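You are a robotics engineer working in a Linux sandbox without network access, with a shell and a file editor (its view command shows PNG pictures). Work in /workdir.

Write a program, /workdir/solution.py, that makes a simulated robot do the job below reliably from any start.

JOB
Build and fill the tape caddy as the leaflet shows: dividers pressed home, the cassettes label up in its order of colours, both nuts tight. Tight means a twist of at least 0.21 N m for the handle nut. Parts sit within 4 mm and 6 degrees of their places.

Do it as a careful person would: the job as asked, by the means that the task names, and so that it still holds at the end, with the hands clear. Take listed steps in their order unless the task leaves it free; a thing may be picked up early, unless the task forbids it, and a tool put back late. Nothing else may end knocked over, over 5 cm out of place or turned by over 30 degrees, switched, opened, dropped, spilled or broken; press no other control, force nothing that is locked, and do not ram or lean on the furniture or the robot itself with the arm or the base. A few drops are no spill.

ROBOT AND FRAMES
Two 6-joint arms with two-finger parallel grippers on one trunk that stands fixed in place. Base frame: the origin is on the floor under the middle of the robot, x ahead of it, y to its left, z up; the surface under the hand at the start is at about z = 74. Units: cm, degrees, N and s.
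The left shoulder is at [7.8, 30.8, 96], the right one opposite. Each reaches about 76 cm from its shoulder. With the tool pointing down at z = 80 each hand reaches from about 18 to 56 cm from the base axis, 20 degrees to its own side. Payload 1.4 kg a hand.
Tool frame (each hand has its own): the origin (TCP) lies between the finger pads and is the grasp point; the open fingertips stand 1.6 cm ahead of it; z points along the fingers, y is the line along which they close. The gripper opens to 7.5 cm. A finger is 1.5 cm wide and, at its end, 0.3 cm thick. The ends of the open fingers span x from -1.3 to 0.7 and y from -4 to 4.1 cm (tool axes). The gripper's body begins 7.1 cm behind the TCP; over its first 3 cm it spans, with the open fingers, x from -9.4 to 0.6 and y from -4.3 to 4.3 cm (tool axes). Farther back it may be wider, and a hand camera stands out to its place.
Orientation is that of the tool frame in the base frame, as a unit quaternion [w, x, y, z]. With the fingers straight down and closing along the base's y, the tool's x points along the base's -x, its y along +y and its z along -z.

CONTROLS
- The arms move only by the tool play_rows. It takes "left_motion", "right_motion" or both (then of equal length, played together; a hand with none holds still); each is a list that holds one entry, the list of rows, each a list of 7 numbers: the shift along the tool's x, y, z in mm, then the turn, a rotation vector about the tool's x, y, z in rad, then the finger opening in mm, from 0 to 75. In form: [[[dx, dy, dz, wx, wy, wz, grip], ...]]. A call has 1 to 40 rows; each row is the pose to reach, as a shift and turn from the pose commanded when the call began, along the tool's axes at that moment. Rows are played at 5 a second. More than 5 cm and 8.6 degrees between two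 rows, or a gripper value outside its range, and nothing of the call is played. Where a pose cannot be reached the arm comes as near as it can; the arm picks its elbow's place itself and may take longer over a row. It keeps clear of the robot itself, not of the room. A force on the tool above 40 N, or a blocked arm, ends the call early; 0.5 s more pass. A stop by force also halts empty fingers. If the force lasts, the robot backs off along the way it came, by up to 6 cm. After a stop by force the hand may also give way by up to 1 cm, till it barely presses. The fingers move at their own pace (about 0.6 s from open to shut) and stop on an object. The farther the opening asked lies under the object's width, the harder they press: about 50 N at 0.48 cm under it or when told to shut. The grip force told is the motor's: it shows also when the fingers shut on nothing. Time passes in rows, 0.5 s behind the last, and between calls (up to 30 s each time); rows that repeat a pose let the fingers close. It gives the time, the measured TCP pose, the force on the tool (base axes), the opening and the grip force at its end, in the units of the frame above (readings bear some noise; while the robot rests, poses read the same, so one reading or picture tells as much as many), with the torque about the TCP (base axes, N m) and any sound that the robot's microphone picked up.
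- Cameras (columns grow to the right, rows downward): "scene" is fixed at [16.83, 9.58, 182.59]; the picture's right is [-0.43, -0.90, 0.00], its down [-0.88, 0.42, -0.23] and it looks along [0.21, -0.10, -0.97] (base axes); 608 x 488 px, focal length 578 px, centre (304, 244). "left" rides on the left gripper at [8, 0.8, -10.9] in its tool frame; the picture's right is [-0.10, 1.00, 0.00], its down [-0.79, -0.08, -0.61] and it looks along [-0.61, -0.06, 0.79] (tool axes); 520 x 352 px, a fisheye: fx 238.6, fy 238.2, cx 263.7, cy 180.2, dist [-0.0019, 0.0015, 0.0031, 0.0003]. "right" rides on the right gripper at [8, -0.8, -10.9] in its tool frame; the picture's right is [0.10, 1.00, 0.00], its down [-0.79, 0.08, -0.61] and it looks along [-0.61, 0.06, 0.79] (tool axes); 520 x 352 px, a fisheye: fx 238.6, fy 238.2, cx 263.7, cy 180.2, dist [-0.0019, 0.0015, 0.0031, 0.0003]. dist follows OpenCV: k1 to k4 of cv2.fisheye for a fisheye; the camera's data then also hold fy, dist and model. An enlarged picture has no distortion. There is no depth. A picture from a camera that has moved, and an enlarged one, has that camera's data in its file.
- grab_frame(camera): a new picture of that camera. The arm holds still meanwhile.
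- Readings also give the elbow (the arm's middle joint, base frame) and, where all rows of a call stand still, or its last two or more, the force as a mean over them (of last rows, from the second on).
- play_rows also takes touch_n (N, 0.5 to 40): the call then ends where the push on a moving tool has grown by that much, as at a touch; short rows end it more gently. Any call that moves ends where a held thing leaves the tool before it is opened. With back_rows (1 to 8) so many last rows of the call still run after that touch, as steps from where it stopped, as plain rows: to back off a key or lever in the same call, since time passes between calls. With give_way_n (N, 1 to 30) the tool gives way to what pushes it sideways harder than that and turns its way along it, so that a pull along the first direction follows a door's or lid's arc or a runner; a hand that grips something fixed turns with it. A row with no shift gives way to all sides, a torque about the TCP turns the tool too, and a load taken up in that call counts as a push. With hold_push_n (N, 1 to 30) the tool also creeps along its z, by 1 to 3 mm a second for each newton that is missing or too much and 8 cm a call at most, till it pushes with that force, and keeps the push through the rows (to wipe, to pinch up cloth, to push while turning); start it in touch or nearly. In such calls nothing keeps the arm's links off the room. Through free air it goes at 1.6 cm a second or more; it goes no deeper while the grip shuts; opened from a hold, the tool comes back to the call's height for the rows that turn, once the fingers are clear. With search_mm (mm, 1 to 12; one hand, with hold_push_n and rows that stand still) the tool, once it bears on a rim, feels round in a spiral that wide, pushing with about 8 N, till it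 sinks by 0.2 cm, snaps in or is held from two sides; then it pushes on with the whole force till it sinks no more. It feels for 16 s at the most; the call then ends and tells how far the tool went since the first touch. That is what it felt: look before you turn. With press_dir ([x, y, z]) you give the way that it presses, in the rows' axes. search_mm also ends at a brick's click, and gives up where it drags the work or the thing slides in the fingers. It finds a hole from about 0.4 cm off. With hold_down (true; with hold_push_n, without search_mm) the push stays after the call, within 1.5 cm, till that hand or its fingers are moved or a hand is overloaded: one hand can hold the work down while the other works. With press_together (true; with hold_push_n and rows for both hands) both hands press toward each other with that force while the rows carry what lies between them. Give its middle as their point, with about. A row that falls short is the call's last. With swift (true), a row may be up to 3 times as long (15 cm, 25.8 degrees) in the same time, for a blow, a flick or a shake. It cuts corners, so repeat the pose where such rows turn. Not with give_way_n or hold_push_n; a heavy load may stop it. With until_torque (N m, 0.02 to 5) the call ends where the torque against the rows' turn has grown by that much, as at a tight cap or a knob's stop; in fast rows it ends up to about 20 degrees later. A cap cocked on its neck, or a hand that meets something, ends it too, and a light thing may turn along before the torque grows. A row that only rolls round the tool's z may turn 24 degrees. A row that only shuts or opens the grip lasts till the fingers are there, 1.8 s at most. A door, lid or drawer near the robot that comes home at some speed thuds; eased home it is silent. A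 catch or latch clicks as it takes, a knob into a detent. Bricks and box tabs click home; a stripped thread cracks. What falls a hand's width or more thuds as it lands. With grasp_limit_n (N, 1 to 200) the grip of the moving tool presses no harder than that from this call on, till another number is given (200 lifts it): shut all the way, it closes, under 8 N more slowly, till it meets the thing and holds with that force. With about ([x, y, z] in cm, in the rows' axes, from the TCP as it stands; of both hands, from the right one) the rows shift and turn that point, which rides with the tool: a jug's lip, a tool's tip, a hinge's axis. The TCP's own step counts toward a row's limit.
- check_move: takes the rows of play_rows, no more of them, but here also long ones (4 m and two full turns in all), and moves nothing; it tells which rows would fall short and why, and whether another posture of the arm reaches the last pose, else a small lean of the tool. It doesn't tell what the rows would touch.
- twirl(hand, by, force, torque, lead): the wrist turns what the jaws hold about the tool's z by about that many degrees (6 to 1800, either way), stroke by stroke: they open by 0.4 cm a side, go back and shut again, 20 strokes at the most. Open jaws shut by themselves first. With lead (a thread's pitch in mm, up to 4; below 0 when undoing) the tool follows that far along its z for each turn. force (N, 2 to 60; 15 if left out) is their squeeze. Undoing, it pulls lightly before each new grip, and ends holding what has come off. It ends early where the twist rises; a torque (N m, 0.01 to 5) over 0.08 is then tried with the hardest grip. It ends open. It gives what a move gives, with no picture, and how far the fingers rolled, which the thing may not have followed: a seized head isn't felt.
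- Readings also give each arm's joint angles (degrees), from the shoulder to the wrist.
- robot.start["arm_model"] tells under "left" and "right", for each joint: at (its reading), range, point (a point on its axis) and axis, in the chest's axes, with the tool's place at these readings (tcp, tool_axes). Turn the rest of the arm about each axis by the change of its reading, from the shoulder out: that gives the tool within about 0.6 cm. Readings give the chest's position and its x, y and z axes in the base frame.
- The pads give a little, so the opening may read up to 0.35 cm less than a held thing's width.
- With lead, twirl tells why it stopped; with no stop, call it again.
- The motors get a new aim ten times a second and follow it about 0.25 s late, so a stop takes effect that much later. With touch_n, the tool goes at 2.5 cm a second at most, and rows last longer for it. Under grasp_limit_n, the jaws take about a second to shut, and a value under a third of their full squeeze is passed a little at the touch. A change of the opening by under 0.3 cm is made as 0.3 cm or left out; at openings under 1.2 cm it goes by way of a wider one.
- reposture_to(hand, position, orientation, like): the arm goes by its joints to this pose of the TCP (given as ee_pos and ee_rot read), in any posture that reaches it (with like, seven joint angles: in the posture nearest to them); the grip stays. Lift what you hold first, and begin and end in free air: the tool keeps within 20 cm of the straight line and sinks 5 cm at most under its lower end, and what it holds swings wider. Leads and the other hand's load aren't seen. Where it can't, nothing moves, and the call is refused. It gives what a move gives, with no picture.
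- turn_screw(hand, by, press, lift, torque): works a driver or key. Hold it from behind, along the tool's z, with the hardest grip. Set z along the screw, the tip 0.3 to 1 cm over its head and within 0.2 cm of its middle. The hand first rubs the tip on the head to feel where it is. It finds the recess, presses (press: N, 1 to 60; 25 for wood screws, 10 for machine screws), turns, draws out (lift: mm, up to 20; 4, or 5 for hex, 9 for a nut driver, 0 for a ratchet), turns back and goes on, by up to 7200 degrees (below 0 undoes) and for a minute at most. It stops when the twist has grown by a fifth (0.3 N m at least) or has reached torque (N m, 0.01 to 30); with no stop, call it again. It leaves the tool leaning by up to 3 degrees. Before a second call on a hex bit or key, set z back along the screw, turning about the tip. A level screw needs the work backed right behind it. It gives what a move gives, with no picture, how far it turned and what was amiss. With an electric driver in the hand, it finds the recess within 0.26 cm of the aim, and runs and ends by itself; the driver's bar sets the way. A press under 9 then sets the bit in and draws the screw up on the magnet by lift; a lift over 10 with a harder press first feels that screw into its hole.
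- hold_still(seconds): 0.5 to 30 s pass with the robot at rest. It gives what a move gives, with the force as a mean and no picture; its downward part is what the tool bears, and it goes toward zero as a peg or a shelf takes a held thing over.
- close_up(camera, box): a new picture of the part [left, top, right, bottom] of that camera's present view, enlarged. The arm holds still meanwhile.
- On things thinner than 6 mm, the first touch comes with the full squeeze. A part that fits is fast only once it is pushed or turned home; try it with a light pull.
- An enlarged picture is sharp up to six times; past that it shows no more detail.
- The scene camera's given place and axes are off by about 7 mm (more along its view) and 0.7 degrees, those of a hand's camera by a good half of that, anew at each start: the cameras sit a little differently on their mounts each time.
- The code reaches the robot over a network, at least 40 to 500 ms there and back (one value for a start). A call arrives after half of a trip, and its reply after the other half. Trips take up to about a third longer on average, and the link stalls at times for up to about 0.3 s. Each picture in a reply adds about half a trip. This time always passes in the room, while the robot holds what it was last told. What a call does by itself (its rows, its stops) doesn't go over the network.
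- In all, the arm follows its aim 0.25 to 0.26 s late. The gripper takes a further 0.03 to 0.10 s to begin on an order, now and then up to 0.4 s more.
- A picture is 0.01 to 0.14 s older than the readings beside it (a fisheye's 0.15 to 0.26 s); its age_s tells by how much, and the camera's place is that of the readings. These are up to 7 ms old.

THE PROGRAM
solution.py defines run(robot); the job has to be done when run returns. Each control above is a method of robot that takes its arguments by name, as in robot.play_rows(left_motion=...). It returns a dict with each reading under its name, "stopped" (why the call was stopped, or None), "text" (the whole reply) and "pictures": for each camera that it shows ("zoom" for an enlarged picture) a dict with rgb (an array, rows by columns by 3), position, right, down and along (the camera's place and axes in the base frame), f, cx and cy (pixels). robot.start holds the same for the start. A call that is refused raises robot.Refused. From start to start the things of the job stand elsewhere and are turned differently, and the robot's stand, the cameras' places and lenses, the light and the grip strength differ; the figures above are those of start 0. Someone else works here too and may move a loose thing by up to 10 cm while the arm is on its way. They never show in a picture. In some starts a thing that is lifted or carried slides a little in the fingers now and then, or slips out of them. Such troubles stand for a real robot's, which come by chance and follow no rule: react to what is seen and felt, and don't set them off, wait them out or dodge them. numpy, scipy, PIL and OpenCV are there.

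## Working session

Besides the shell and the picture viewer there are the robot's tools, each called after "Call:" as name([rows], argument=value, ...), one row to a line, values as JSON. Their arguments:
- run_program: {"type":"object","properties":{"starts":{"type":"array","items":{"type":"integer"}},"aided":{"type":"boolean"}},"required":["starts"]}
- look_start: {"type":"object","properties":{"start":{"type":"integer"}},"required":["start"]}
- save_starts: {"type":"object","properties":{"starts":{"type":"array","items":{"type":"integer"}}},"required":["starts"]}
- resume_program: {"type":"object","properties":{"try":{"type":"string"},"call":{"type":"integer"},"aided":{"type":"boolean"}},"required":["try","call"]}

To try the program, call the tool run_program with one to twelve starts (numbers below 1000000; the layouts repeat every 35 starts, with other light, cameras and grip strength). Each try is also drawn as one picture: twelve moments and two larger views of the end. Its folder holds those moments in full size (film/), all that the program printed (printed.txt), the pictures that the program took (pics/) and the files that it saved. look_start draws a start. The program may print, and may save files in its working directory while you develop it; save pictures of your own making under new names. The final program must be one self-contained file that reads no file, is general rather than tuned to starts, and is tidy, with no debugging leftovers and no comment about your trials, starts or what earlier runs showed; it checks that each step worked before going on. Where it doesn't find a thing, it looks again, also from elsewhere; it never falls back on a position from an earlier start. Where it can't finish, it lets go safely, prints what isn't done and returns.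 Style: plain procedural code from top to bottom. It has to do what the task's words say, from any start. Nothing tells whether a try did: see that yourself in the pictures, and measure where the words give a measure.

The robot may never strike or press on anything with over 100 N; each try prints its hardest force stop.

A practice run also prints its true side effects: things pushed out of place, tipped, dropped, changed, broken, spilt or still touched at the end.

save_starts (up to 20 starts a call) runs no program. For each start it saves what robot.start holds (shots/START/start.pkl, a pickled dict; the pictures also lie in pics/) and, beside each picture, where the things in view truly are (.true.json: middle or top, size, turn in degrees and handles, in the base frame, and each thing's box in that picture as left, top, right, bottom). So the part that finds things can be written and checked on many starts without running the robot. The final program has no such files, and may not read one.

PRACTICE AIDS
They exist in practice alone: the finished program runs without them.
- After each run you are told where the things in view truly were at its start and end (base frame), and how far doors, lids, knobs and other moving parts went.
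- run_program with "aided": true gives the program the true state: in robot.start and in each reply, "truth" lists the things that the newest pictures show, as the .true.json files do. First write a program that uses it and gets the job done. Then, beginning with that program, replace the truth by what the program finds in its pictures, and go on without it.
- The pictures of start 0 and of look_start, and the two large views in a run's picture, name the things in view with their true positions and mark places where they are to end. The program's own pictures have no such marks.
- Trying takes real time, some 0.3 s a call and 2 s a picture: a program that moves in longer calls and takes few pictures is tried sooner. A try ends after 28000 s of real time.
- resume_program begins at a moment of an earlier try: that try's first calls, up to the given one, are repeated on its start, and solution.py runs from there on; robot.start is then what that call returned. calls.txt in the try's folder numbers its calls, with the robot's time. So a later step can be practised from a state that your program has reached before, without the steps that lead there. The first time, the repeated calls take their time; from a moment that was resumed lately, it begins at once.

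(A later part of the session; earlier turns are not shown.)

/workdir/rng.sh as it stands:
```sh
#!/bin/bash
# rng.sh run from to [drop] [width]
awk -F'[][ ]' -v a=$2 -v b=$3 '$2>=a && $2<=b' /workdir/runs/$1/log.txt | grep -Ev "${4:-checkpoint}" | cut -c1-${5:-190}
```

```bash
cd /workdir && cat src/job.py
```

```text
# ---------------------------------------------------------------- the job

PATIENCE = 7200.0


def refresh():
    """Check that all loose things still are where they were, and find those that aren't."""
    if not any(ARM[hand]["held"] for hand in HANDS):
        check_table()
    for name in sorted(ROOM["moved"], key=lambda name: (name not in FIXTURES, name)):
        if name in FIXTURES:
            relocate(name)
        else:
            search([name])
    ROOM["moved"].clear()


def caddy_space(height):
    """The box that the caddy fills once it is built up to this height, with a margin."""
    return where("base") @ shift([MIDDLE, 0, height / 2]), np.array([ROD + 2.0, 6.4, height / 2 + 0.8])


def set_aside(name, in_front=0.0):
    """Move a part, held or not, to a free place on the table, leaving so much room in front of the base.
    Tells whether that worked."""
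    middle, half = caddy_space(ROD_TOP)
    spaces = [(shift(-cm * AHEAD) @ middle, half + [in_front, 0, 0]) for cm in (0, in_front)]
    for attempt in range(4):
        if name not in THING:
            return False
        if attempt == 2 and holding(name):
            rise(PARENT[name], 5)
        poses = table_poses(THING[name]["kind"], obstacles([name]) + spaces, 4 + 3 * attempt)
        steady = min([toll for _, toll, _, _ in poses], default=0) + 0.07 * (1 + attempt)
        goals = [T for T, toll, _, _ in poses if toll < steady]
        path = list(up(0.3 * attempt * holding(name)) @ PICK_PATH)
        steps = plan_transfer(name, goals, path, spots=0, whim=0.25 * attempt) if goals else []
        log("ASIDE PLAN", name, [(s[0], float(s[3]), s[4][:3, 3].round(1).tolist()) for s in steps])
        if steps and (holding(name) or pick(name, *steps[0][:4])) and put(name, steps[0][4]):
            return True
        refresh()
    return False


def clear_way(name, x):
    """Set aside a loose part that keeps the hands from this part or from its seat, or else draw the part or the
    base closer. Tells whether anything was moved."""
    ends = np.array([where(name)[:3, 3], apply(where("base"), [x, 0, PLATE])])
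    near = sorted((n for n in loose_parts() if n != name), key=lambda n: box_gap(ends, *blocks_of(n)[0]).min())
    for group in [[n] for n in near[:4]] + [near[:3], near]:
        if plan_fitting(name, x, without=group) and any(set_aside(n) for n in group):
            return True
    return name in THING and (ease_base(51) if can_pick(name, obstacles([name])) else draw_closer(name))


def draw_base(limit=np.inf):
    """Draw the base closer, a few cm at a time and keeping it square, while the hands hardly reach its high seats
    or it stands farther ahead than the limit."""
    def cost(T):
        return 0.5 * strain(T) + 8 * max(T[0, 3] - limit, 0) + (T[0, 0] / 0.07) ** 2

    needed = next((cm for cm in range(14) if not strain(shift(-cm * AHEAD) @ where("base"))), 0)
    limit = min(limit, where("base")[0, 3] - needed - 1.5) if needed else limit
    for _ in range(12):
        T, fixed = where("base"), obstacles(["base", *riders("base"), *loose_parts()])
        if not strain(T) and T[0, 3] < limit + 0.5:
            break
        pulls = [(x, across, along) for x in RODS for across in (0, 2.5, 4.5) for along in (0, 3, -3)]
        gain, pull = max([(cost(T) - cost(base_motion(*pull) @ T), pull) for pull in pulls
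                          if stays_clear("base", base_motion(*pull), fixed)], default=(0, None))
        if gain < 1:
            break
        ahead = [name for name in loose_parts() if not stays_clear("base", base_motion(*pull), blocks_of(name))]
        if not (any(set_aside(name, 9) for name in ahead) if ahead else drag_base(*pull)) and not ROOM["moved"]:
            break
        refresh()


def ease_base(nearest):
    """Draw the base a little closer, unless it is that near already or has the handle on. Tells whether it did."""
    before = where("base")[0, 3]
    if before > nearest and PARENT.get("handle") != "base":
        draw_base(before - 4)
    return where("base")[0, 3] < before - 0.5


def draw_closer(name):
    """Draw a part closer, or else the base if that stands before it. Tells whether that may have helped."""
    x, y, _ = (where(name) - where("base"))[:3, 3]
    return hook(name) or 0 < x < 24 and abs(y) < 24 and ease_base(40)


def make_room(names, height):
    """Move those of the parts away that the caddy would shut in once it is built up to this height."""
    for name in names:
        for _ in range(9):
            if name not in loose_parts() or can_pick(name, obstacles([name]) + [caddy_space(height)]):
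                break
            log("SHUT IN", name)
            if can_pick(name, obstacles([name])) and set_aside(name):
                break
            if name in loose_parts() and not draw_closer(name) and not ROOM["moved"]:
                break
            refresh()


def install(name, x, insist):
    """Bring a part to its seat at x along the base, with as many regrasps as it takes, and if it is a nut,
    tighten it. Tells whether that is done."""
    setbacks = misfits = 0
    while setbacks < 10 and ROOM["clock"] < PATIENCE:
        refresh()
        if name not in THING and not search([name]):
            return False
        if PARENT[name] != "base":
            if THING[name]["kind"] in MARKED and not orient(name):
                setbacks += 1 if ROOM["moved"] else 4
                continue
            steps = plan_fitting(name, x, whim=0.25 * setbacks)
            log("PLAN", name, 0.0, [(s[0], float(s[3]), s[4][:3, 3].round(1).tolist()) for s in steps])
            if not steps:
                if not (set_aside(name) if holding(name) else insist and clear_way(name, x)):
                    return False
                setbacks += 1
                continue
            seat = inv(where("base")) @ steps[-1][4]
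            if not holding(name) and not pick(name, *steps[0][:4]):
                log("SETBACK pick")
                setbacks += 1
                continue
            if len(steps) > 1:
                setbacks += 0.3 if put(name, steps[0][4]) else 1
                continue
            if not fit(name, seat):
                log("SETBACK fit")
                setbacks, misfits = setbacks + 1, misfits + (not ROOM["moved"])
                if misfits == 2 and holding(name) and set_aside(name):
                    THING[name].pop("oriented", None)
                misfits %= 2
                continue
        if name not in NUTS or tighten(name, 0.1 * setbacks):
            return True
        setbacks += 1
    return False


def do_step(names, seats):
    """Fit like parts to their seats, each to one that is near it. Gives the names of those left over."""
    tries, seats = {name: [] for name in names}, list(seats)

    def trouble(name, x):
        miss = np.sum((relative("base", name)[0][:2, 3] - [x, 0]) ** 2) if name in THING else 1e4
        return 1e6 * miss if name in riders("base") else miss + 1e4 * tries[name].count(x)

    while tries:
        names = list(tries)
        cost = np.array([[trouble(name, x) for x in seats] for name in names])
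        failures, _, name, x = min((len(tries[names[i]]), cost[i, k], names[i], seats[k])
                                   for i, k in zip(*linear_sum_assignment(cost)))
        if failures == 4:
            break
        if install(name, x, failures > 0):
            del tries[name]
            seats.remove(x)
            log("DONE", name)
        else:
            log("FAILED", name)
            tries[name].append(x)
            if holding(name) and not set_aside(name) and holding(name):
                lay_down(PARENT[name])
            elif name in LAST_SEEN and name in loose_parts():
                forget(name)  # After a fall it may lie otherwise than it seemed to.
        checkpoint()
    return list(tries)


def steps_for(order):
    """The leaflet's steps: the parts, their seats along the base and the height that the caddy then has."""
    return [(DIVIDERS, SEATS_AT["divider"], PLATE + 3.8), (UPRIGHTS, RODS, PLATE + 10.5),
            *[([colour], [x], PLATE + 10.5) for colour, x in zip(order, SEATS_AT["cassette"])],
            (["handle"], [MIDDLE], PLATE + 12.1), (NUTS, RODS, ROD_TOP), (["bottle"], [RECESS], ROD_TOP)]


def clear_hands():
    """Put down whatever is still in a hand and take both arms out of the way."""
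    for hand in HANDS:
        with suppress(LINK["robot"].Refused, LookupError):
            if holding(ARM[hand]["held"]):
                set_aside(ARM[hand]["held"])
        with suppress(LINK["robot"].Refused):
            lay_down(hand)
    for hand in HANDS * 2:
        with suppress(LINK["robot"].Refused):
            park(hand)


def run(robot):
    LINK["robot"] = robot
    start_filter(robot.start)
    undone = DIVIDERS + UPRIGHTS + list(COLOURS) + ["handle"] + NUTS + ["bottle"]
    try:
        order = survey()
        for names, seats, height in steps_for(order) if order else []:
            if "handle" in undone:
                draw_base()
            make_room([name for name in undone if name not in names or name in DIVIDERS], height)
            left = do_step(names, seats)
            undone = [name for name in undone if name in left or name not in names]
            if left:
                break
    except (robot.Refused, LookupError) as trouble:
        print("Stopped early:", trouble)
    clear_hands()
    print("Not done: " + ", ".join(undone) if undone else "The caddy is built and filled.")
```

```bash
cd /workdir && cat src/move.py
```

```text
# ---------------------------------------------------------------- moving without touching

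ROOM = {"clock": 0.0, "snaps": 0, "unsure": 0.0, "moved": set(), "outline": np.zeros((0, 2))}
LINK = {}


def other(hand):
    return HANDS[hand == "left"]


def blocks_of(name):
    return [(where(name) @ T, half) for T, half in THING[name]["blocks"]]


def obstacles(without=()):
    """Boxes to keep off: the robot's stand, the walls at the table's ends and all things not in a hand."""
    ends = ROOM["outline"][:, 1].min(initial=-55), ROOM["outline"][:, 1].max(initial=58)
    boxes = [(shift([4, 0, 85]), np.array([13.0, 50.0, 8.0]))]
    boxes += [(shift([6, y, 96]), np.full(3, 9.0)) for y in (-30, 30)]
    boxes += [(shift([40, y + 21 * np.sign(y), 100]), np.array([70.0, 20.0, 70.0])) for y in ends]
    if "leaflet" not in THING:
        boxes.append((shift([80, 0, TABLE]), np.array([20.0, 50.0, 28.0])))
    return boxes + [b for name in THING if name not in without and PARENT[name] not in HANDS for b in blocks_of(name)]


def place_balls(T, balls):
    points = balls[:, :3] @ np.swapaxes(T[..., :3, :3], -1, -2) + T[..., None, :3, 3]
    return np.concatenate([points, np.broadcast_to(balls[:, 3:], points.shape[:-1] + (1,))], -1)


def box_gap(points, T, half):
    d = np.abs((points - T[:3, 3]) @ T[:3, :3]) - half
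    return np.linalg.norm(np.maximum(d, 0), axis=-1) + np.minimum(d.max(-1), 0)


def clearance(balls, boxes, limit=3.0):
    """The least distance, up to limit, from balls (..., n, 4) to the table and the boxes."""
    flat = balls.reshape(-1, 4)
    x, y, low, wide = flat[:, 0], flat[:, 1], flat[:, 2] - flat[:, 3] - limit, flat[:, 3] + limit
    gap = np.minimum(low + limit - TABLE, limit)
    if len(flat):
        left, right = (flat[:, :2] - wide[:, None]).min(0), (flat[:, :2] + wide[:, None]).max(0)
        for T, half in boxes:
            reach, c = np.abs(T[:3, :3]) @ half, T[:3, 3]
            if (c[:2] + reach[:2] > left).all() and (c[:2] - reach[:2] < right).all():
                near = np.flatnonzero((low < c[2] + reach[2]) & (np.abs(y - c[1]) < reach[1] + wide))
                near = near[np.abs(x[near] - c[0]) < reach[0] + wide[near]]
                gap[near] = np.minimum(gap[near], box_gap(flat[near, :3], T, half) - flat[near, 3])
    return gap.reshape(balls.shape[:-1]).min(-1)


def tool_at(hand, q):
    return foot_error(hand, stretch(hand, q)) @ forward(hand, q + VALUE[hand + " zero"])[0]


def carried_balls(hand):
    balls = hand_balls(hand, round(max(ARM[hand]["gap"], ARM[hand]["grip"] / 10), 1))
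    held = ARM[hand]["held"]
    return balls if held is None else np.vstack([balls, place_balls(VALUE[held], part_balls(THING[held]["kind"]))])


def bulk(hand, q):
    """A whole arm as a few big balls, to keep the two arms apart."""
    side = 0.85 if hand == "left" else -0.85
    tool = [(0, 0, 0, 3.0), (-2, 3, -4, 4.0), (-2, -3, -4, 4.0), (-7, 3, -7, 4.0), (-7, -3, -7, 4.0),
            (-4.4, 0, -12, 4.5), (3, side, -12, 2.5), (8.6, side, -11.8, 2.5)]
    held = ARM[hand]["held"]
    if held is not None:
        tool += [(*p[:3], 1.0) for p in place_balls(VALUE[held], part_balls(THING[held]["kind"]))[::5]]
    return np.concatenate([place_balls(tool_at(hand, q), np.array(tool)), arm_balls(hand, q)], -2)


def arms_gap(mine, theirs):
    d = np.linalg.norm(mine[..., :, None, :3] - theirs[:, :3], axis=-1) - mine[..., :, None, 3] - theirs[:, 3]
    return d.min((-1, -2))


def posture_gaps(hand, q, boxes):
    """Three clearances of an arm with what it carries: from the boxes, from the other arm, and from the space in
    which a thing could stand while its place is unknown."""
    balls = np.concatenate([place_balls(tool_at(hand, q), carried_balls(hand)), arm_balls(hand, q)[..., :-3, :]], -2)
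    theirs = bulk(other(hand), np.array([ARM[other(hand)]["joints"], *ARM[other(hand)]["claims"]])).reshape(-1, 4)
    unsure = [(shift([60, 0, TABLE]), np.array([40.0, 80.0, ROOM["unsure"]]))] if ROOM["unsure"] else []
    return np.stack([clearance(balls, boxes), arms_gap(bulk(hand, q), theirs) - 2.5, clearance(balls, unsure)], -1)


def posture_gap(hand, q, boxes):
    return posture_gaps(hand, q, boxes).min(-1)


def travel(a, b):
    """About how far the gripper moves between two postures, in cm."""
    return np.linalg.norm((b - a) * [50, 50, 38, 25, 22, 12], axis=-1)


def between(a, b, step):
    n = int(travel(a, b) / step) + 1
    return a + np.outer(np.arange(1, n + 1) / n, b - a)


def higher(hand, q, height):
    """A posture higher up, its tool leaning further if the wrist's range asks for it."""
    T = tool_at(hand, q)
    out = unit((T[:3, 3] - ARM[hand]["foot"]) * [1, 1, 0])
    for lean in np.arange(0, 50, 8) * DEG:
        found, room = solve(hand, pose(rot(lean * np.cross(out, UP)) @ T[:3, :3], T[:3, 3] + height * UP))
        if room > 1:
            return found
    return q + np.array([0, -height / 50, 0, 0, 0, 0])


def roomier(hand, q, boxes):
    """A posture near q from which the way up is freer."""
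    steps = np.vstack([0 * UP, RANDOM.normal([0, 0, 0.5], 1.3, (40, 3))])
    near, room = solve(hand, shift(steps) @ tool_at(hand, q))
    gaps = posture_gap(hand, q + np.multiply.outer([0.15, 0.3, 0.5, 0.75, 1], near - q), boxes)
    usable = (room > 0.5) & (gaps.min(0) > gaps[0, 0] - 0.03)
    overhead = posture_gap(hand, solve(hand, up(np.array([[2.0], [5.0], [9.0]])) @ tool_at(hand, near))[0], boxes)
    worth = np.minimum(gaps[-1], overhead.min(0)) - 0.05 * np.linalg.norm(steps, axis=1)
    return near[np.argmax(np.where(usable, worth, -99))]


def awkward(hand, q):
    """Whether postures are near to where the arm flips: the wrist over the arm's foot, or the elbow straight."""
    heading = np.stack([np.cos(q[..., 0]), ARM[hand]["side"] * np.sin(q[..., 0])], -1)
    out = (arm_balls(hand, q)[..., 0, :2] - ARM[hand]["foot"][:2]) * heading
    return (out.sum(-1) < 7) | (q[..., 2] < ARM[hand]["bend"] + 3 * DEG)


def route_costs(hand, routes):
    """The lengths of routes (n, corners, 6). With a part in hand, a stretch counts the more the higher it leads and
    the nearer to the table's edge or to the end of the arms' reach."""
    a, b, held = routes[:, :-1], routes[:, 1:], ARM[hand]["held"]
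    if not held:
        return travel(a, b).sum(1)
    P = (tool_at(hand, a + np.multiply.outer([0.1, 0.3, 0.5, 0.7, 0.9], b - a)) @ VALUE[held])[..., :3, 3]
    out = np.min([np.linalg.norm((P - ARM[h]["foot"])[..., :2], axis=-1) for h in HANDS], 0)
    risk = np.exp(-3 * np.clip(table_margin(P), 0, np.maximum(70 - out, 1)) / np.maximum(P[..., 2] - TABLE, 1))
    return (travel(a, b) * (1 + 25 * risk.mean(0))).sum(1)


def find_route(hand, goal):
    """Corner postures of a clear way to the goal posture, or None. The margin may shrink near both ends."""
    start, boxes = ARM[hand]["joints"], obstacles()
    ends = posture_gaps(hand, np.array([start, goal]), boxes)[:, None] - 0.15
    low, high = ARM[hand]["range"].T + np.array([[0.05], [-0.05]])

    def clear(corners, margin, slope=0.12):
        for step in (6.0, 1.0 if margin > 1 else 0.5):
            q = np.vstack([between(a, b, step) for a, b in zip(corners, corners[1:])])
            gone = travel(np.array([start, goal])[:, None], q)[..., None]
            need = np.maximum(ends + slope * gone, np.minimum(ends + 0.28 * margin * gone, 0)).min(0)
            flips = awkward(hand, q) & (gone[0, :, 0] > 8)
            if flips.any() or (posture_gaps(hand, q, boxes) < np.minimum(need, margin)).any():
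                return False
        return True

    def bettered(route):
        for corner in (3, 2, 4) * 3:
            routes = np.array([route] * 24)
            routes[1:, corner] = np.clip(route[corner] + RANDOM.normal(0, 0.13, (23, 6)), low, high)
            route = next(routes[k] for k in np.argsort(route_costs(hand, routes))
                         if k == 0 or clear(routes[k, corner - 1:corner + 2], 2.95, 0.3))
        return route

    for margin, sidestep in ((2.5, False), (1.2, False), (1.2, True), (0.6, False), (0.6, True), (0.25, True)):
        first, last = [roomier(hand, q, boxes) if sidestep else q for q in (start, goal)]
        lifts = [[higher(hand, q, height) for height in (0, 4, 9, 15, 22)] for q in (first, last)]
        routes = np.array([[start, first, a, (a + b) / 2, b, last, goal] for a in lifts[0] for b in lifts[1]] * 5)
        detours = RANDOM.normal([0, -0.2, 0, 0, 0, 0], [0.25, 0.2, 0.3, 0.4, 0.4, 0.4], (100, 6))
        routes[25:, 3] = np.clip(routes[25:, 3] + detours, low, high)
        extra = np.r_[np.ones(25), np.full(100, 1.2 if ARM[hand]["held"] else 100)]
        for route in routes[np.argsort(extra * route_costs(hand, routes))]:
            if clear(route, margin):
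                return list(bettered(route) if ARM[hand]["held"] else route)
    return None


def take_in(reply):
    for hand in HANDS:
        note_joints(hand, inverse(hand, read_pose(reply, hand))[0])
        ARM[hand]["gap"] = reply[hand + "_finger_gap"]
        ARM[hand]["force"] = np.array(reply.get(hand + "_mean force", reply[hand + "_force"]))
        ARM[hand]["leaning"] = any(hand in key and "leant" in key for key in reply)
        held = ARM[hand]["held"]
        if held and ARM[hand]["gap"] < THING[held]["width"] - 0.5:
            THING[held].setdefault("fell from", where(held))
    ROOM["clock"] = reply["clock"]
    ROOM["snaps"] += "snap" in str(reply.get("heard"))
    return reply


def holding(name):
    return name in THING and PARENT[name] in HANDS and "fell from" not in THING[name]


def cut_short(reply):
    return bool(reply["stopped"]) or any("reach" in key for key in reply)


def allowed(hand, T):
    """Poses as they are, or else turned and shifted till the joints stay within their ranges."""
    low, high = ARM[hand]["range"].T + np.array([[0.5], [-0.5]]) * DEG
    low[2] = ARM[hand]["bend"] + 5 * DEG
    T = np.array(T)
    for keep_place in (True, True, False):
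        q = inverse(hand, T)[0]
        drawn_in = q + np.maximum(low[2] - q[..., 2:3], 0) * [0, -0.5, 1, -0.5, 0, 0]
        beyond, within = ((q < low) | (q > high)).any(-1), forward(hand, np.clip(drawn_in, low, high))[0]
        T = np.where(beyond[..., None, None], pose(within[..., :3, :3], T[..., :3, 3]) if keep_place else within, T)
    return T


def anchor(hand, T):
    """Set the robot's own command to a known pose: rows count from it, and a call cut short leaves it unknown."""
    x, y, z, w = Rotation.from_matrix(T[:3, :3]).as_quat().tolist()
    ARM[hand].update(command=T, adrift=False)
    try:
        take_in(LINK["robot"].reposture_to(hand=hand, position=T[:3, 3].tolist(), orientation=[w, x, y, z],
                                           like=np.insert(np.degrees(inverse(hand, T)[0]), 2, 0).tolist()))
    except LINK["robot"].Refused:
        log("ADRIFT", hand)
        ARM[hand]["adrift"] = True


def line(A, B, step, turn=4 * DEG):
    d = offset(A, B)
    n = int(max(np.linalg.norm(d[:3]) / step, np.linalg.norm(d[3:]) / turn)) + 1
    return [moved(A, d * k / n) for k in range(1, n + 1)]


def play(hand, poses, **options):
    """Play commanded poses as rows, in as many calls as it takes. Gives the last reply."""
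    a, poses = ARM[hand], list(allowed(hand, poses))
    poses = [T for A, B in zip([a["command"]] + poses, poses) for T in line(A, B, 4.8, 8.2 * DEG)]
    while True:
        rows = []
        for T in poses[:40]:
            d = offset(a["command"], T)
            if np.linalg.norm(d[3:]) > 2.6:
                break
            rows.append([float(x) for x in (*(10 * d[:3]), *d[3:], a["grip"])])
        reply = take_in(LINK["robot"].play_rows(**{hand + "_motion": [rows]}, **options))
        a["command"], poses = poses[len(rows) - 1], poses[len(rows):]
        if cut_short(reply):
            anchor(hand, allowed(hand, read_pose(reply, hand)))
            anchor(other(hand), ARM[other(hand)]["command"])
        if cut_short(reply) or not poses:
            return reply


def rows_through(hand, postures, step):
    """Commanded poses along a fine chain of postures: at most step cm apart, and closer at both ends."""
    T = np.concatenate([ARM[hand]["command"][None], forward(hand, postures)[0]])
    d = inv(T[:-1]) @ T[1:]
    turn = np.arccos(np.clip((np.trace(d[:, :3, :3], axis1=1, axis2=2) - 1) / 2, -1, 1))
    length = np.r_[0, np.cumsum(np.maximum(np.linalg.norm(d[:, :3, 3], axis=1) / step, turn / (6.5 * DEG)))]
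    marks, at = [], 0.0
    while at < length[-1]:
        at += min(1.0, 0.3 + 0.6 * at, 0.25 + 0.4 * (length[-1] - at))
        marks.append(min(np.searchsorted(length, at), len(T) - 1))
    return list(T[marks]) + [T[-1]]


def trail(hand):
    """Where the tool stands as against its command."""
    return (forward(hand, ARM[hand]["joints"])[0] - ARM[hand]["command"])[:3, 3]


def relax(hand):
    """Take the command back to where the arm is, till it hardly presses."""
    for _ in range(4):
        T = forward(hand, ARM[hand]["joints"])[0]
        if np.linalg.norm(ARM[hand]["force"]) < 4 and np.abs(offset(T, ARM[hand]["command"])[3:]).max() < DEG:
            break
        play(hand, line(ARM[hand]["command"], T, 0.5) + [T])


def fingers_free(hand, q):
    """Whether the fingers can go to the opening asked of them in this posture without sweeping into anything."""
    a = ARM[hand]
    if a["held"] or abs(a["grip"] / 10 - a["gap"]) < 0.6:
        return True
    sweep = np.vstack([hand_balls(hand, round(gap, 1)) for gap in np.linspace(a["gap"], a["grip"] / 10, 8)])
    return clearance(place_balls(tool_at(hand, q), sweep), obstacles()) > 1.3


def go(hand, goal, short=0):
    """Move to a posture round whatever is in the way, or to so many cm short of it. Tells whether it got there."""
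    a = ARM[hand]
    if not fingers_free(hand, a["joints"]):
        above = [q for q in (higher(hand, a["joints"], h) for h in (4, 9, 15)) if fingers_free(hand, q)]
        opening, a["grip"] = a["grip"], float(np.clip(10 * a["gap"], 0, 75))
        if not any(go(hand, q) for q in above + [PARK] if posture_gap(hand, q, obstacles()) > 1.2):
            return False
        a["grip"] = opening
    corners = find_route(hand, goal)
    if corners is None or a["held"] and not holding(a["held"]):
        log("NO ROUTE", hand)
        return False
    corners = [q for q, before in zip(corners[1:], corners) if travel(q, before) > 0.3][:-1] + [goal]
    chain = np.vstack([between(p, q, 0.25) for p, q in zip([inverse(hand, a["command"])[0]] + corners, corners)])
    chain = chain[:max(len(chain) - 4 * short, 0)]
    if len(chain) and cut_short(play(hand, rows_through(hand, chain, 3.0 if a["held"] else 4.2))):
        return False
    if a["adrift"] or np.linalg.norm(trail(hand)) > 0.9:
        log("ANCHOR", hand, trail(hand), a["force"])
        anchor(hand, a["command"])
    if np.linalg.norm(trail(hand)) > 1.1 and np.linalg.norm(a["force"]) > 6:
        log("CAUGHT", hand, trail(hand), a["force"])
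        relax(hand)
        return False
    a["unrest"] = a["unrest"][-30:] + [abs(a["force"][2])]
    return True


def reading_for(hand, T):
    return forward(hand, solve_exactly(hand, T))[0]


def set_grip(hand, cm, **options):
    ARM[hand]["grip"] = float(np.clip(10 * cm, 0, 75))
    return play(hand, [ARM[hand]["command"]] * 3, **options)


PARK = np.radians([-35, -16, 114, 74, 90, 0])


def park(hand):
    return travel(ARM[hand]["joints"], PARK) < 2 or go(hand, PARK)


def reach(hand, goal, also=(), short=0):
    """Go to a posture. The other arm first makes way if it is near that one or those that are to follow."""
    theirs = bulk(other(hand), ARM[other(hand)]["joints"])
    if arms_gap(bulk(hand, np.array([goal, *also])), theirs).min() < 5:
        park(other(hand))
    return go(hand, goal, short) or park(other(hand)) and go(hand, goal, short)


def nudge(hand, T, step=0.6, gain=1.0):
    """Move the true tool straight to T, keeping the lead that the command has over the arm."""
    goal = moved(ARM[hand]["command"], gain * offset(where(hand), T))
    return play(hand, line(ARM[hand]["command"], goal, step) + [goal])


def follow(hand, poses):
    """Move the true tool through the poses, keeping the lead that the command has in each joint."""
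    lead = inverse(hand, ARM[hand]["command"])[0] - ARM[hand]["joints"]
    poses = forward(hand, np.array([solve_exactly(hand, T) for T in poses]) + lead)[0]
    return play(hand, [*poses, poses[-1]])


def lag(hand):
    """How far the tool stands above its command; it grows with what the tool presses on."""
    return trail(hand)[2]


def rise(hand, height):
    """Lift the tool straight up, as far as the arm allows."""
    T = where(hand)
    heights = np.linspace(0, height, 12)
    room = solve(hand, shift(np.outer(heights, UP)) @ T)[1]
    top = heights[max(np.argmax(np.r_[room[1:], -1] < 0.5), 1)]
    start = ARM[hand]["command"]
    low, high = (reading_for(hand, shift(h * UP) @ T) for h in (min(top, 1.0), top))
    return play(hand, line(start, low, 0.5) + line(low, high, 1.2) + [high])
```

```bash
cd /workdir && sed -n '325,400p' runs/055_start100/calls.txt | cut -c1-260; ./rng.sh 055_start100 290 339 "track|sink" 200; ls runs/055_start100 | head -30
```

```text
325 765.8 s play_rows
326 767.1 s play_rows
327 768.5 s play_rows
328 769.8 s play_rows
329 771.9 s play_rows
330 773.6 s play_rows
331 775.3 s play_rows
332 778.1 s play_rows
333 779.5 s play_rows
334 781.0 s play_rows
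335 781.4 s close_up
336 782.1 s grab_frame
337 782.8 s close_up
338 783.9 s close_up
339 784.6 s close_up
340 790.1 s play_rows
341 791.4 s play_rows
342 792.8 s play_rows
343 794.1 s play_rows
344 795.4 s play_rows
345 796.7 s play_rows
346 798.2 s play_rows
347 799.8 s play_rows
348 801.3 s play_rows
349 804.0 s play_rows
350 806.2 s play_rows
351 809.1 s play_rows
352 810.6 s play_rows
353 812.3 s play_rows
354 814.7 s play_rows
355 815.1 s close_up
356 820.0 s play_rows
357 820.4 s close_up
358 821.1 s close_up
359 828.1 s play_rows
360 828.5 s close_up
361 829.7 s grab_frame
362 831.8 s play_rows
363 832.2 s close_up
364 834.0 s play_rows
365 835.5 s play_rows
366 837.1 s play_rows
367 837.5 s close_up
368 839.1 s play_rows
369 840.8 s play_rows
370 842.9 s play_rows
371 843.3 s close_up
372 851.2 s play_rows
373 851.6 s close_up
374 854.6 s play_rows
375 855.0 s close_up
376 857.0 s play_rows
377 858.5 s play_rows
378 860.1 s play_rows
379 861.6 s play_rows
380 863.2 s play_rows
381 864.7 s play_rows
382 866.2 s play_rows
383 867.9 s play_rows
384 870.7 s play_rows
385 871.1 s close_up
386 871.7 s close_up
387 878.9 s play_rows
388 881.2 s play_rows
389 887.1 s play_rows
390 888.3 s reposture_to
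391 889.4 s reposture_to
392 891.4 s play_rows
393 892.6 s reposture_to
394 893.7 s reposture_to
395 898.1 s play_rows
396 904.2 s play_rows
397 904.6 s close_up
398 906.3 s close_up
399 907.2 s close_up
400 908.1 s close_up
[291 699s 187] settled 1 0.0628 [-1.6 -1.5  0.8]
[292 701s 187] gripped divider 6 1.32 1.4
[294 703s 190] NO ROUTE left
[296 714s 195] NO ROUTE left
[297 721s 196] ANCHOR right [-0.04 -1.07  0.13] [-1.1 -2.8  1.2]
[301 722s 196] sighted right doubt 0.043 [ 1.37  0.17  4.69  0.34 -2.89 -1.13]
[302 726s 196] settled 1 1.35 [-1.  -7.1  1.1]
[305 728s 196] sighted right doubt 0.044 [-2.23 -0.42  1.87 -0.52  4.34  1.92]
[307 728s 197] sighted scene doubt 0.044 [-2.22 -0.43  1.88 -0.5   4.35  1.94]
[307 728s 201] NO ROUTE left
[307 728s 201] ASKEW
[309 737s 201] SETBACK fit
[309 737s 201] COST 1.52
[309 737s 201] PLAN divider 6 0 [('right', 1.4, [49.9, 10.7, 77.9])]
[309 737s 204] NO ROUTE left
[309 737s 206] ANCHOR right [-0.42 -0.3  -0.98] [ 1.4  0.2 -4.5]
[311 744s 210] NO ROUTE left
[312 751s 211] ANCHOR right [-0.65  0.62 -0.89] [ 2.94  5.08 -3.96]
[316 752s 211] sighted right doubt 0.051 [-1.05 -0.98  3.23 -2.45  0.94  2.04]
[317 756s 211] settled 1 1.2 [ 0.1  5.2 -6.6]
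[320 758s 212] sighted right doubt 0.042 [ 1.06  1.01  3.67  3.12 -0.81 -2.39]
[322 758s 212] sighted scene doubt 0.027 [ 1.07  0.98  3.67  3.08 -0.62 -2.34]
[325 766s 212] settled 3 0.0702 [0.3 0.3 0.1]
[329 772s 212] push 5 -0.0151 [-0.3  0.6  7.2] None
[330 774s 212] push 7.5 -0.08 [-0.5 -0.1 11. ] None
[331 775s 212] push 10 -0.113 [-1.9 -0.1 15.1] None
[333 780s 212] BLOCKED divider 6 1.17
[337 781s 213] sighted right doubt 0.046 [ 0.21  0.19  1.41  1.72 -0.37 -1.06]
[339 781s 213] sighted scene doubt 0.030 [ 0.21  0.17  1.4   1.63 -0.32 -1.05]
[339 781s 217] NO ROUTE left
calls.txt
film
film.png
log.txt
o0018.jpg
o0020.jpg
o0022.jpg
o0025.jpg
o0027.jpg
o0029.jpg
o0031.jpg
o0033.jpg
o0035.jpg
o0037.jpg
o0039.jpg
o0040.jpg
o0041.jpg
o0043.jpg
o0046.jpg
o0047.jpg
o0049.jpg
o0053.jpg
o0056.jpg
o0059.jpg
o0061.jpg
o0063.jpg
o0064.jpg
o0066.jpg
o0070.jpg
o0075.jpg
```

```bash
cd /workdir && ./rng.sh 055_start100 0 292 "track scene (rack|bottle|upright|divider|nut|handle)|sink|checkpoint" 170 | grep -vE "track (right|left) (rack|bottle|upright|divider|nut|handle|green|red|blue|yellow|purple|orange|black|leaflet)" | tail -150
```

```text
[123 288s 57] track scene base share 0.967 301 surprise 0.0434 [-0.    0.   -0.01  0.    0.01 -0.  ] 
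[126 293s 58] settled 0 0.182 [-0.3  1.2  0.9]
[129 297s 58] settled 0 0.0841 [ 0.2 -0.7  1.9]
[131 304s 58] LOST handle
[132 304s 58] track scene base share 0.97 305 surprise 0.0317 [-0.    0.   -0.01 -0.    0.    0.01] 
[134 308s 60] guesses handle [(79.9, 0.71, [57.4, -3.0, 82.2], 6.0), (78.7, 0.7, [57.4, -2.8, 82.0], 6.0), (74.9, 0.76, [58.0, -3.3, 80.8], 6.0), (72.1, 0.9, [60.2, -2.7,
[134 308s 60] guesses handle [(72.2, 0.9, [60.1, -2.5, 74.8], 0.03), (59.6, 0.76, [60.4, 2.9, 74.8], 0.03), (55.2, 0.86, [59.6, -1.7, 75.3], 0.03), (53.1, 0.82, [59.9, -0
[135 308s 61] guesses handle [(79.9, 0.73, [58.1, -0.7, 81.4], 6.0), (73.8, 0.78, [58.8, -1.7, 79.0], 6.0), (69.1, 0.51, [56.6, -8.9, 83.8], 6.0), (65.9, 0.68, [58.0, -0.
[135 308s 62] marks handle [0.61 0.65 0.37 0.52 0.4 ]
[137 316s 62] confirm handle True
[138 316s 62] track scene base share 0.974 307 surprise 0.0467 [ 0.    0.   -0.01 -0.    0.02  0.  ] 
[140 322s 63] track left base share 0.754 179 surprise 7.1 [-0.1   0.01  0.   -0.09 -0.21  0.29] 
[140 322s 63] holes divider 6 1 0.748 [1.   0.98] False True None
[140 322s 65] COST 5.07
[140 322s 65] PLAN divider 6 0 [('left', 6.0, [49.9, 10.5, 77.9])]
[142 329s 65] track scene base share 0.964 224 surprise 0.0261 [ 0.    0.   -0.    0.01 -0.    0.01] 
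[143 329s 66] track left base share 0.775 236 surprise 3.88 [ 0.03 -0.08  0.04  0.05 -0.08 -0.24] 
[145 333s 66] holes divider 6 1 0.845 [1.01 1.01] False True 1.4
[145 333s 66] settled 0 0.0708 [-0.6  1.4  0.7]
[149 338s 66] settled 0 0.0702 [-0.8  0.4  1.6]
[150 340s 66] gripped divider 6 5.91 6
[152 343s 66] holes divider 6 1 0.937 [0.95 0.99] False True 1.4
[155 355s 70] track scene base share 0.958 288 surprise 0.242 [ 0.    0.01 -0.    0.    0.02 -0.03] 
[157 359s 70] holes divider 6 1 0.923 [1.   0.99] False True 1.4
[158 359s 71] track left base share 0.86 250 surprise 1.97 [ 0.08 -0.03 -0.01  0.14  0.09 -0.15] 
[159 359s 71] track left base share 0.837 184 surprise 1.44 [-0.01  0.01  0.02  0.06  0.02  0.06] 
[159 359s 71] sighted left doubt 0.035 [ 0.05 -0.07  4.58 -0.13  1.73 -0.  ]
[159 359s 71] not workable
[159 359s 71] SETBACK fit
[159 359s 74] COST 6.39
[159 359s 74] PLAN divider 6 0 [('left', 6.0, [33.0, 18.0, 74.7]), ('left', 6.0, [49.9, 10.6, 77.9])]
[161 375s 78] track scene base share 0.964 307 surprise 0.015 [-0.    0.   -0.   -0.    0.01 -0.  ] 
[163 378s 79] holes divider 6 1 0.93 [0.97 0.99] False True 1.4
[164 381s 79] settled 0 0.0767 [ 0.2 -0.7  1. ]
[165 382s 79] put 0.38 0.0455 [-0.6  0.3  1.2]
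[166 384s 79] put 0.112 -0.00267 [-0.8 -0.3  0.4]
[167 385s 79] put 0.0748 0.179 [-0.8  0.6  3.5]
[168 387s 79] put -0.00318 0.321 [-2.1  2.5 11. ]
[172 392s 79] holes divider 6 1 0.827 [0.99 0.99] False True 1.4
[173 392s 79] track scene base share 0.971 307 surprise 0.0157 [-0.    0.   -0.    0.   -0.    0.01] 
[173 392s 80] COST 5.11
[173 392s 80] PLAN divider 6 0 [('left', 6.0, [49.9, 10.6, 77.9])]
[174 392s 80] track scene base share 0.967 307 surprise 0.0143 [ 0.    0.   -0.    0.   -0.   -0.01] 
[175 392s 81] track left base share 0.755 188 surprise 1.1 [ 0.02 -0.02  0.04  0.13 -0.01 -0.13] 
[175 392s 81] holes divider 6 1 0.827 [1.01 1.  ] False True 1.4
[177 398s 81] holes divider 6 1 0.865 [0.97 1.02] False True 1.4
[177 398s 81] settled 0 0.187 [0.3 0.5 1.1]
[181 403s 81] settled 0 0.0885 [0.3 0.7 0.7]
[182 406s 81] gripped divider 6 5.91 6
[184 408s 81] holes divider 6 1 0.946 [0.99 1.03] False True 1.4
[187 418s 81] track scene base share 0.972 286 surprise 0.0588 [ 0.    0.   -0.    0.01  0.    0.  ] 
[188 421s 82] play_rows ODD {'stopped': 'stopped in row 7 (left hand): the held thing left the tool; the commanded pose is now the measured one'}
[191 427s 82] NO ROUTE left
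[191 427s 82] LOST divider 6
[191 427s 82] SETBACK fit
[192 427s 82] track scene base share 0.903 279 surprise 1.41 [-0.01  0.03 -0.    0.01  0.   -0.02] 
[192 427s 85] NO ROUTE left
[192 427s 88] NO ROUTE left
[192 427s 91] NO ROUTE left
[192 427s 94] NO ROUTE left
[192 427s 97] NO ROUTE left
[192 427s 100] NO ROUTE left
[194 451s 102] guesses divider [(20.0, 0.9, [49.5, 7.5, 78.1], 6.0), (20.0, 0.9, [49.8, 7.9, 77.7], 6.0), (19.9, 0.92, [49.9, 8.0, 77.6], 6.0), (19.9, 0.91, [49.9, 8.0, 7
[194 451s 102] guesses divider []
[195 451s 103] guesses divider [(18.6, 0.89, [50.1, 8.2, 77.5], 6.0), (18.1, 0.84, [49.5, 7.5, 78.3], 6.0), (17.9, 0.81, [49.4, 7.2, 78.6], 6.0), (17.8, 0.83, [49.3, 7.3,
[195 451s 104] marks divider 6 [0.66 0.64 0.62 0.6  0.22]
[195 451s 104] holes divider 6 1 0.848 [1.01 0.99] False True None
[195 451s 109] NO ROUTE left
[196 464s 112] NO ROUTE left
[196 464s 115] NO ROUTE left
[196 464s 118] NO ROUTE left
[199 481s 118] holes divider 6 1 0.883 [1.01 1.02] False True 1.4
[199 481s 118] confirm divider 6 True
[199 481s 119] COST 5.1
[199 481s 119] PLAN divider 6 0 [('right', 6.0, [43.5, -48.0, 75.9]), ('right', 1.4, [50.0, 10.6, 77.9])]
[199 481s 122] NO ROUTE left
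[201 490s 122] track scene base share 0.957 115 surprise 0.356 [-0.01  0.01 -0.01  0.02 -0.    0.04] 
[202 490s 126] NO ROUTE left
[204 497s 126] holes divider 6 1 0.93 [1.03 1.  ] False True 1.4
[204 497s 126] settled 0 0.134 [-2.3 -1.2 -1.1]
[213 512s 127] settled 1 0.0537 [-2.5 -2.7  0.3]
[214 513s 127] gripped divider 6 5.94 6
[216 516s 127] holes divider 6 1 0.959 [1.05 1.01] False True 1.4
[218 528s 130] track scene base share 0.968 279 surprise 0.153 [-0.   -0.01  0.   -0.01 -0.02 -0.02] 
[220 532s 131] holes divider 6 1 0.959 [1.07 1.  ] False True 1.4
[221 534s 131] settled 0 0.132 [-0.6 -0.6  0.4]
[222 536s 131] put 0.298 0.0103 [-1.1 -0.2 -0.1]
[223 537s 131] put 0.119 0.0511 [0.1 0.4 0.9]
[224 539s 131] put -0.00227 0.152 [-1.2  0.6  2.2]
[225 540s 131] put -0.0272 0.343 [1.6 1.2 4.6]
[229 546s 131] holes divider 6 1 0.979 [0.94 0.97] False True 1.4
[230 546s 131] track scene base share 0.982 275 surprise 0.224 [ 0.01  0.    0.   -0.02  0.02 -0.02] 
[230 546s 132] COST 2.67
[230 546s 132] PLAN divider 6 0 [('right', 1.4, [50.0, 10.5, 77.9])]
[232 554s 132] track scene base share 0.978 276 surprise 0.041 [-0.   -0.    0.   -0.01  0.01 -0.  ] 
[233 554s 132] holes divider 1 -1 0.826 [1. 1.] False True None
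[233 554s 132] FLIP divider 1
[235 557s 132] settled 0 0.116 [-0.1 -0.5  1. ]
[241 566s 132] settled 2 0.0346 [-0.4 -0.4 -0.1]
[242 568s 132] gripped divider 6 1.29 1.4
[244 570s 136] NO ROUTE left
[246 581s 137] track scene base share 0.948 97 surprise 0.166 [ 0.    0.01 -0.    0.    0.02 -0.04] 
[246 581s 141] NO ROUTE left
[247 588s 141] ANCHOR right [ 0.19 -1.23  0.22] [ 0.1 -5.1  1.1]
[250 589s 141] track right base share 0.748 322 surprise 16.1 [-0.3  -0.29 -0.1  -0.36  0.07  0.45] 
[251 589s 141] track right base share 0.852 135 surprise 2.32 [-0.01 -0.02  0.01 -0.09  0.01  0.04] 
[251 589s 141] sighted right doubt 0.041 [ 1.62  0.62  4.83  1.03 -2.69 -1.92]
[252 593s 141] settled 1 1.29 [ 1.  -9.5  0.3]
[254 595s 141] track right base share 0.749 279 surprise 1.82 [ 0.09 -0.01  0.04 -0.01 -0.27  0.06] 
[255 595s 141] track right base share 0.721 129 surprise 2.35 [-0.02 -0.01  0.01  0.06 -0.04  0.01] 
[255 595s 142] sighted right doubt 0.042 [-2.4  -0.95  1.7  -1.57  4.02  2.74]
[256 595s 142] track scene base share 0.855 310 surprise 12.3 [-0.05 -0.01 -0.03 -0.07 -0.04  0.05] 
[257 595s 142] track scene base share 0.855 173 surprise 4.64 [-0.02 -0.    0.   -0.07 -0.04  0.04] 
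[257 595s 142] sighted scene doubt 0.042 [-2.4  -0.95  1.71 -1.54  4.03  2.74]
[257 595s 146] NO ROUTE left
[257 595s 146] ASKEW
[259 604s 146] SETBACK fit
[259 604s 146] COST inf
[259 604s 146] ASIDE PLAN divider 6 []
[259 604s 147] COST 0.605
[259 604s 147] ASIDE PLAN divider 6 [('right', 1.4, [33.0, 18.0, 75.9])]
[261 612s 150] track scene base share 0.97 270 surprise 6.87 [-0.02 -0.05  0.01  0.03 -0.05  0.15] 
[264 618s 151] settled 0 0.15 [0.4 0.3 0.9]
[265 620s 151] put 0.368 -0.032 [-0.2 -0.8  0.7]
[266 621s 151] put 0.16 -0.02 [-0.2  0.3  0.1]
[267 623s 151] put -0.059 -0.0181 [-0.6 -1.4  0.6]
[268 624s 151] put -0.103 0.144 [-0.9 -1.2  2.2]
[269 626s 151] put -0.0971 0.336 [-0.7 -1.1  2.9]
[270 628s 151] put -0.105 0.528 [-0.2 -1.1  3.1]
[271 629s 151] put -0.082 0.739 [-0.6 -1.9  4.8]
[276 635s 151] track scene base share 0.964 278 surprise 0.759 [-0.01 -0.01  0.01  0.01 -0.04  0.06] 
[276 635s 154] NO ROUTE left
[277 645s 157] NO ROUTE left
[277 645s 160] NO ROUTE left
[277 645s 163] NO ROUTE left
[277 645s 166] NO ROUTE left
[277 645s 169] NO ROUTE left
[277 645s 171] NO ROUTE left
[277 645s 174] NO ROUTE left
[277 645s 177] NO ROUTE left
[277 645s 179] NO ROUTE left
[277 645s 182] NO ROUTE left
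[277 645s 185] NO ROUTE left
[280 680s 185] holes divider 6 1 0.774 [1. 1.] False True None
[280 680s 186] COST 2.99
[280 680s 186] PLAN divider 6 0 [('right', 1.4, [49.9, 10.6, 77.9])]
[282 685s 186] track scene base share 0.977 258 surprise 0.303 [-0.01  0.    0.02 -0.   -0.01 -0.01] 
[285 690s 187] settled 0 0.0752 [0.02 0.23 0.86]
[291 699s 187] settled 1 0.0628 [-1.6 -1.5  0.8]
[292 701s 187] gripped divider 6 1.32 1.4
```

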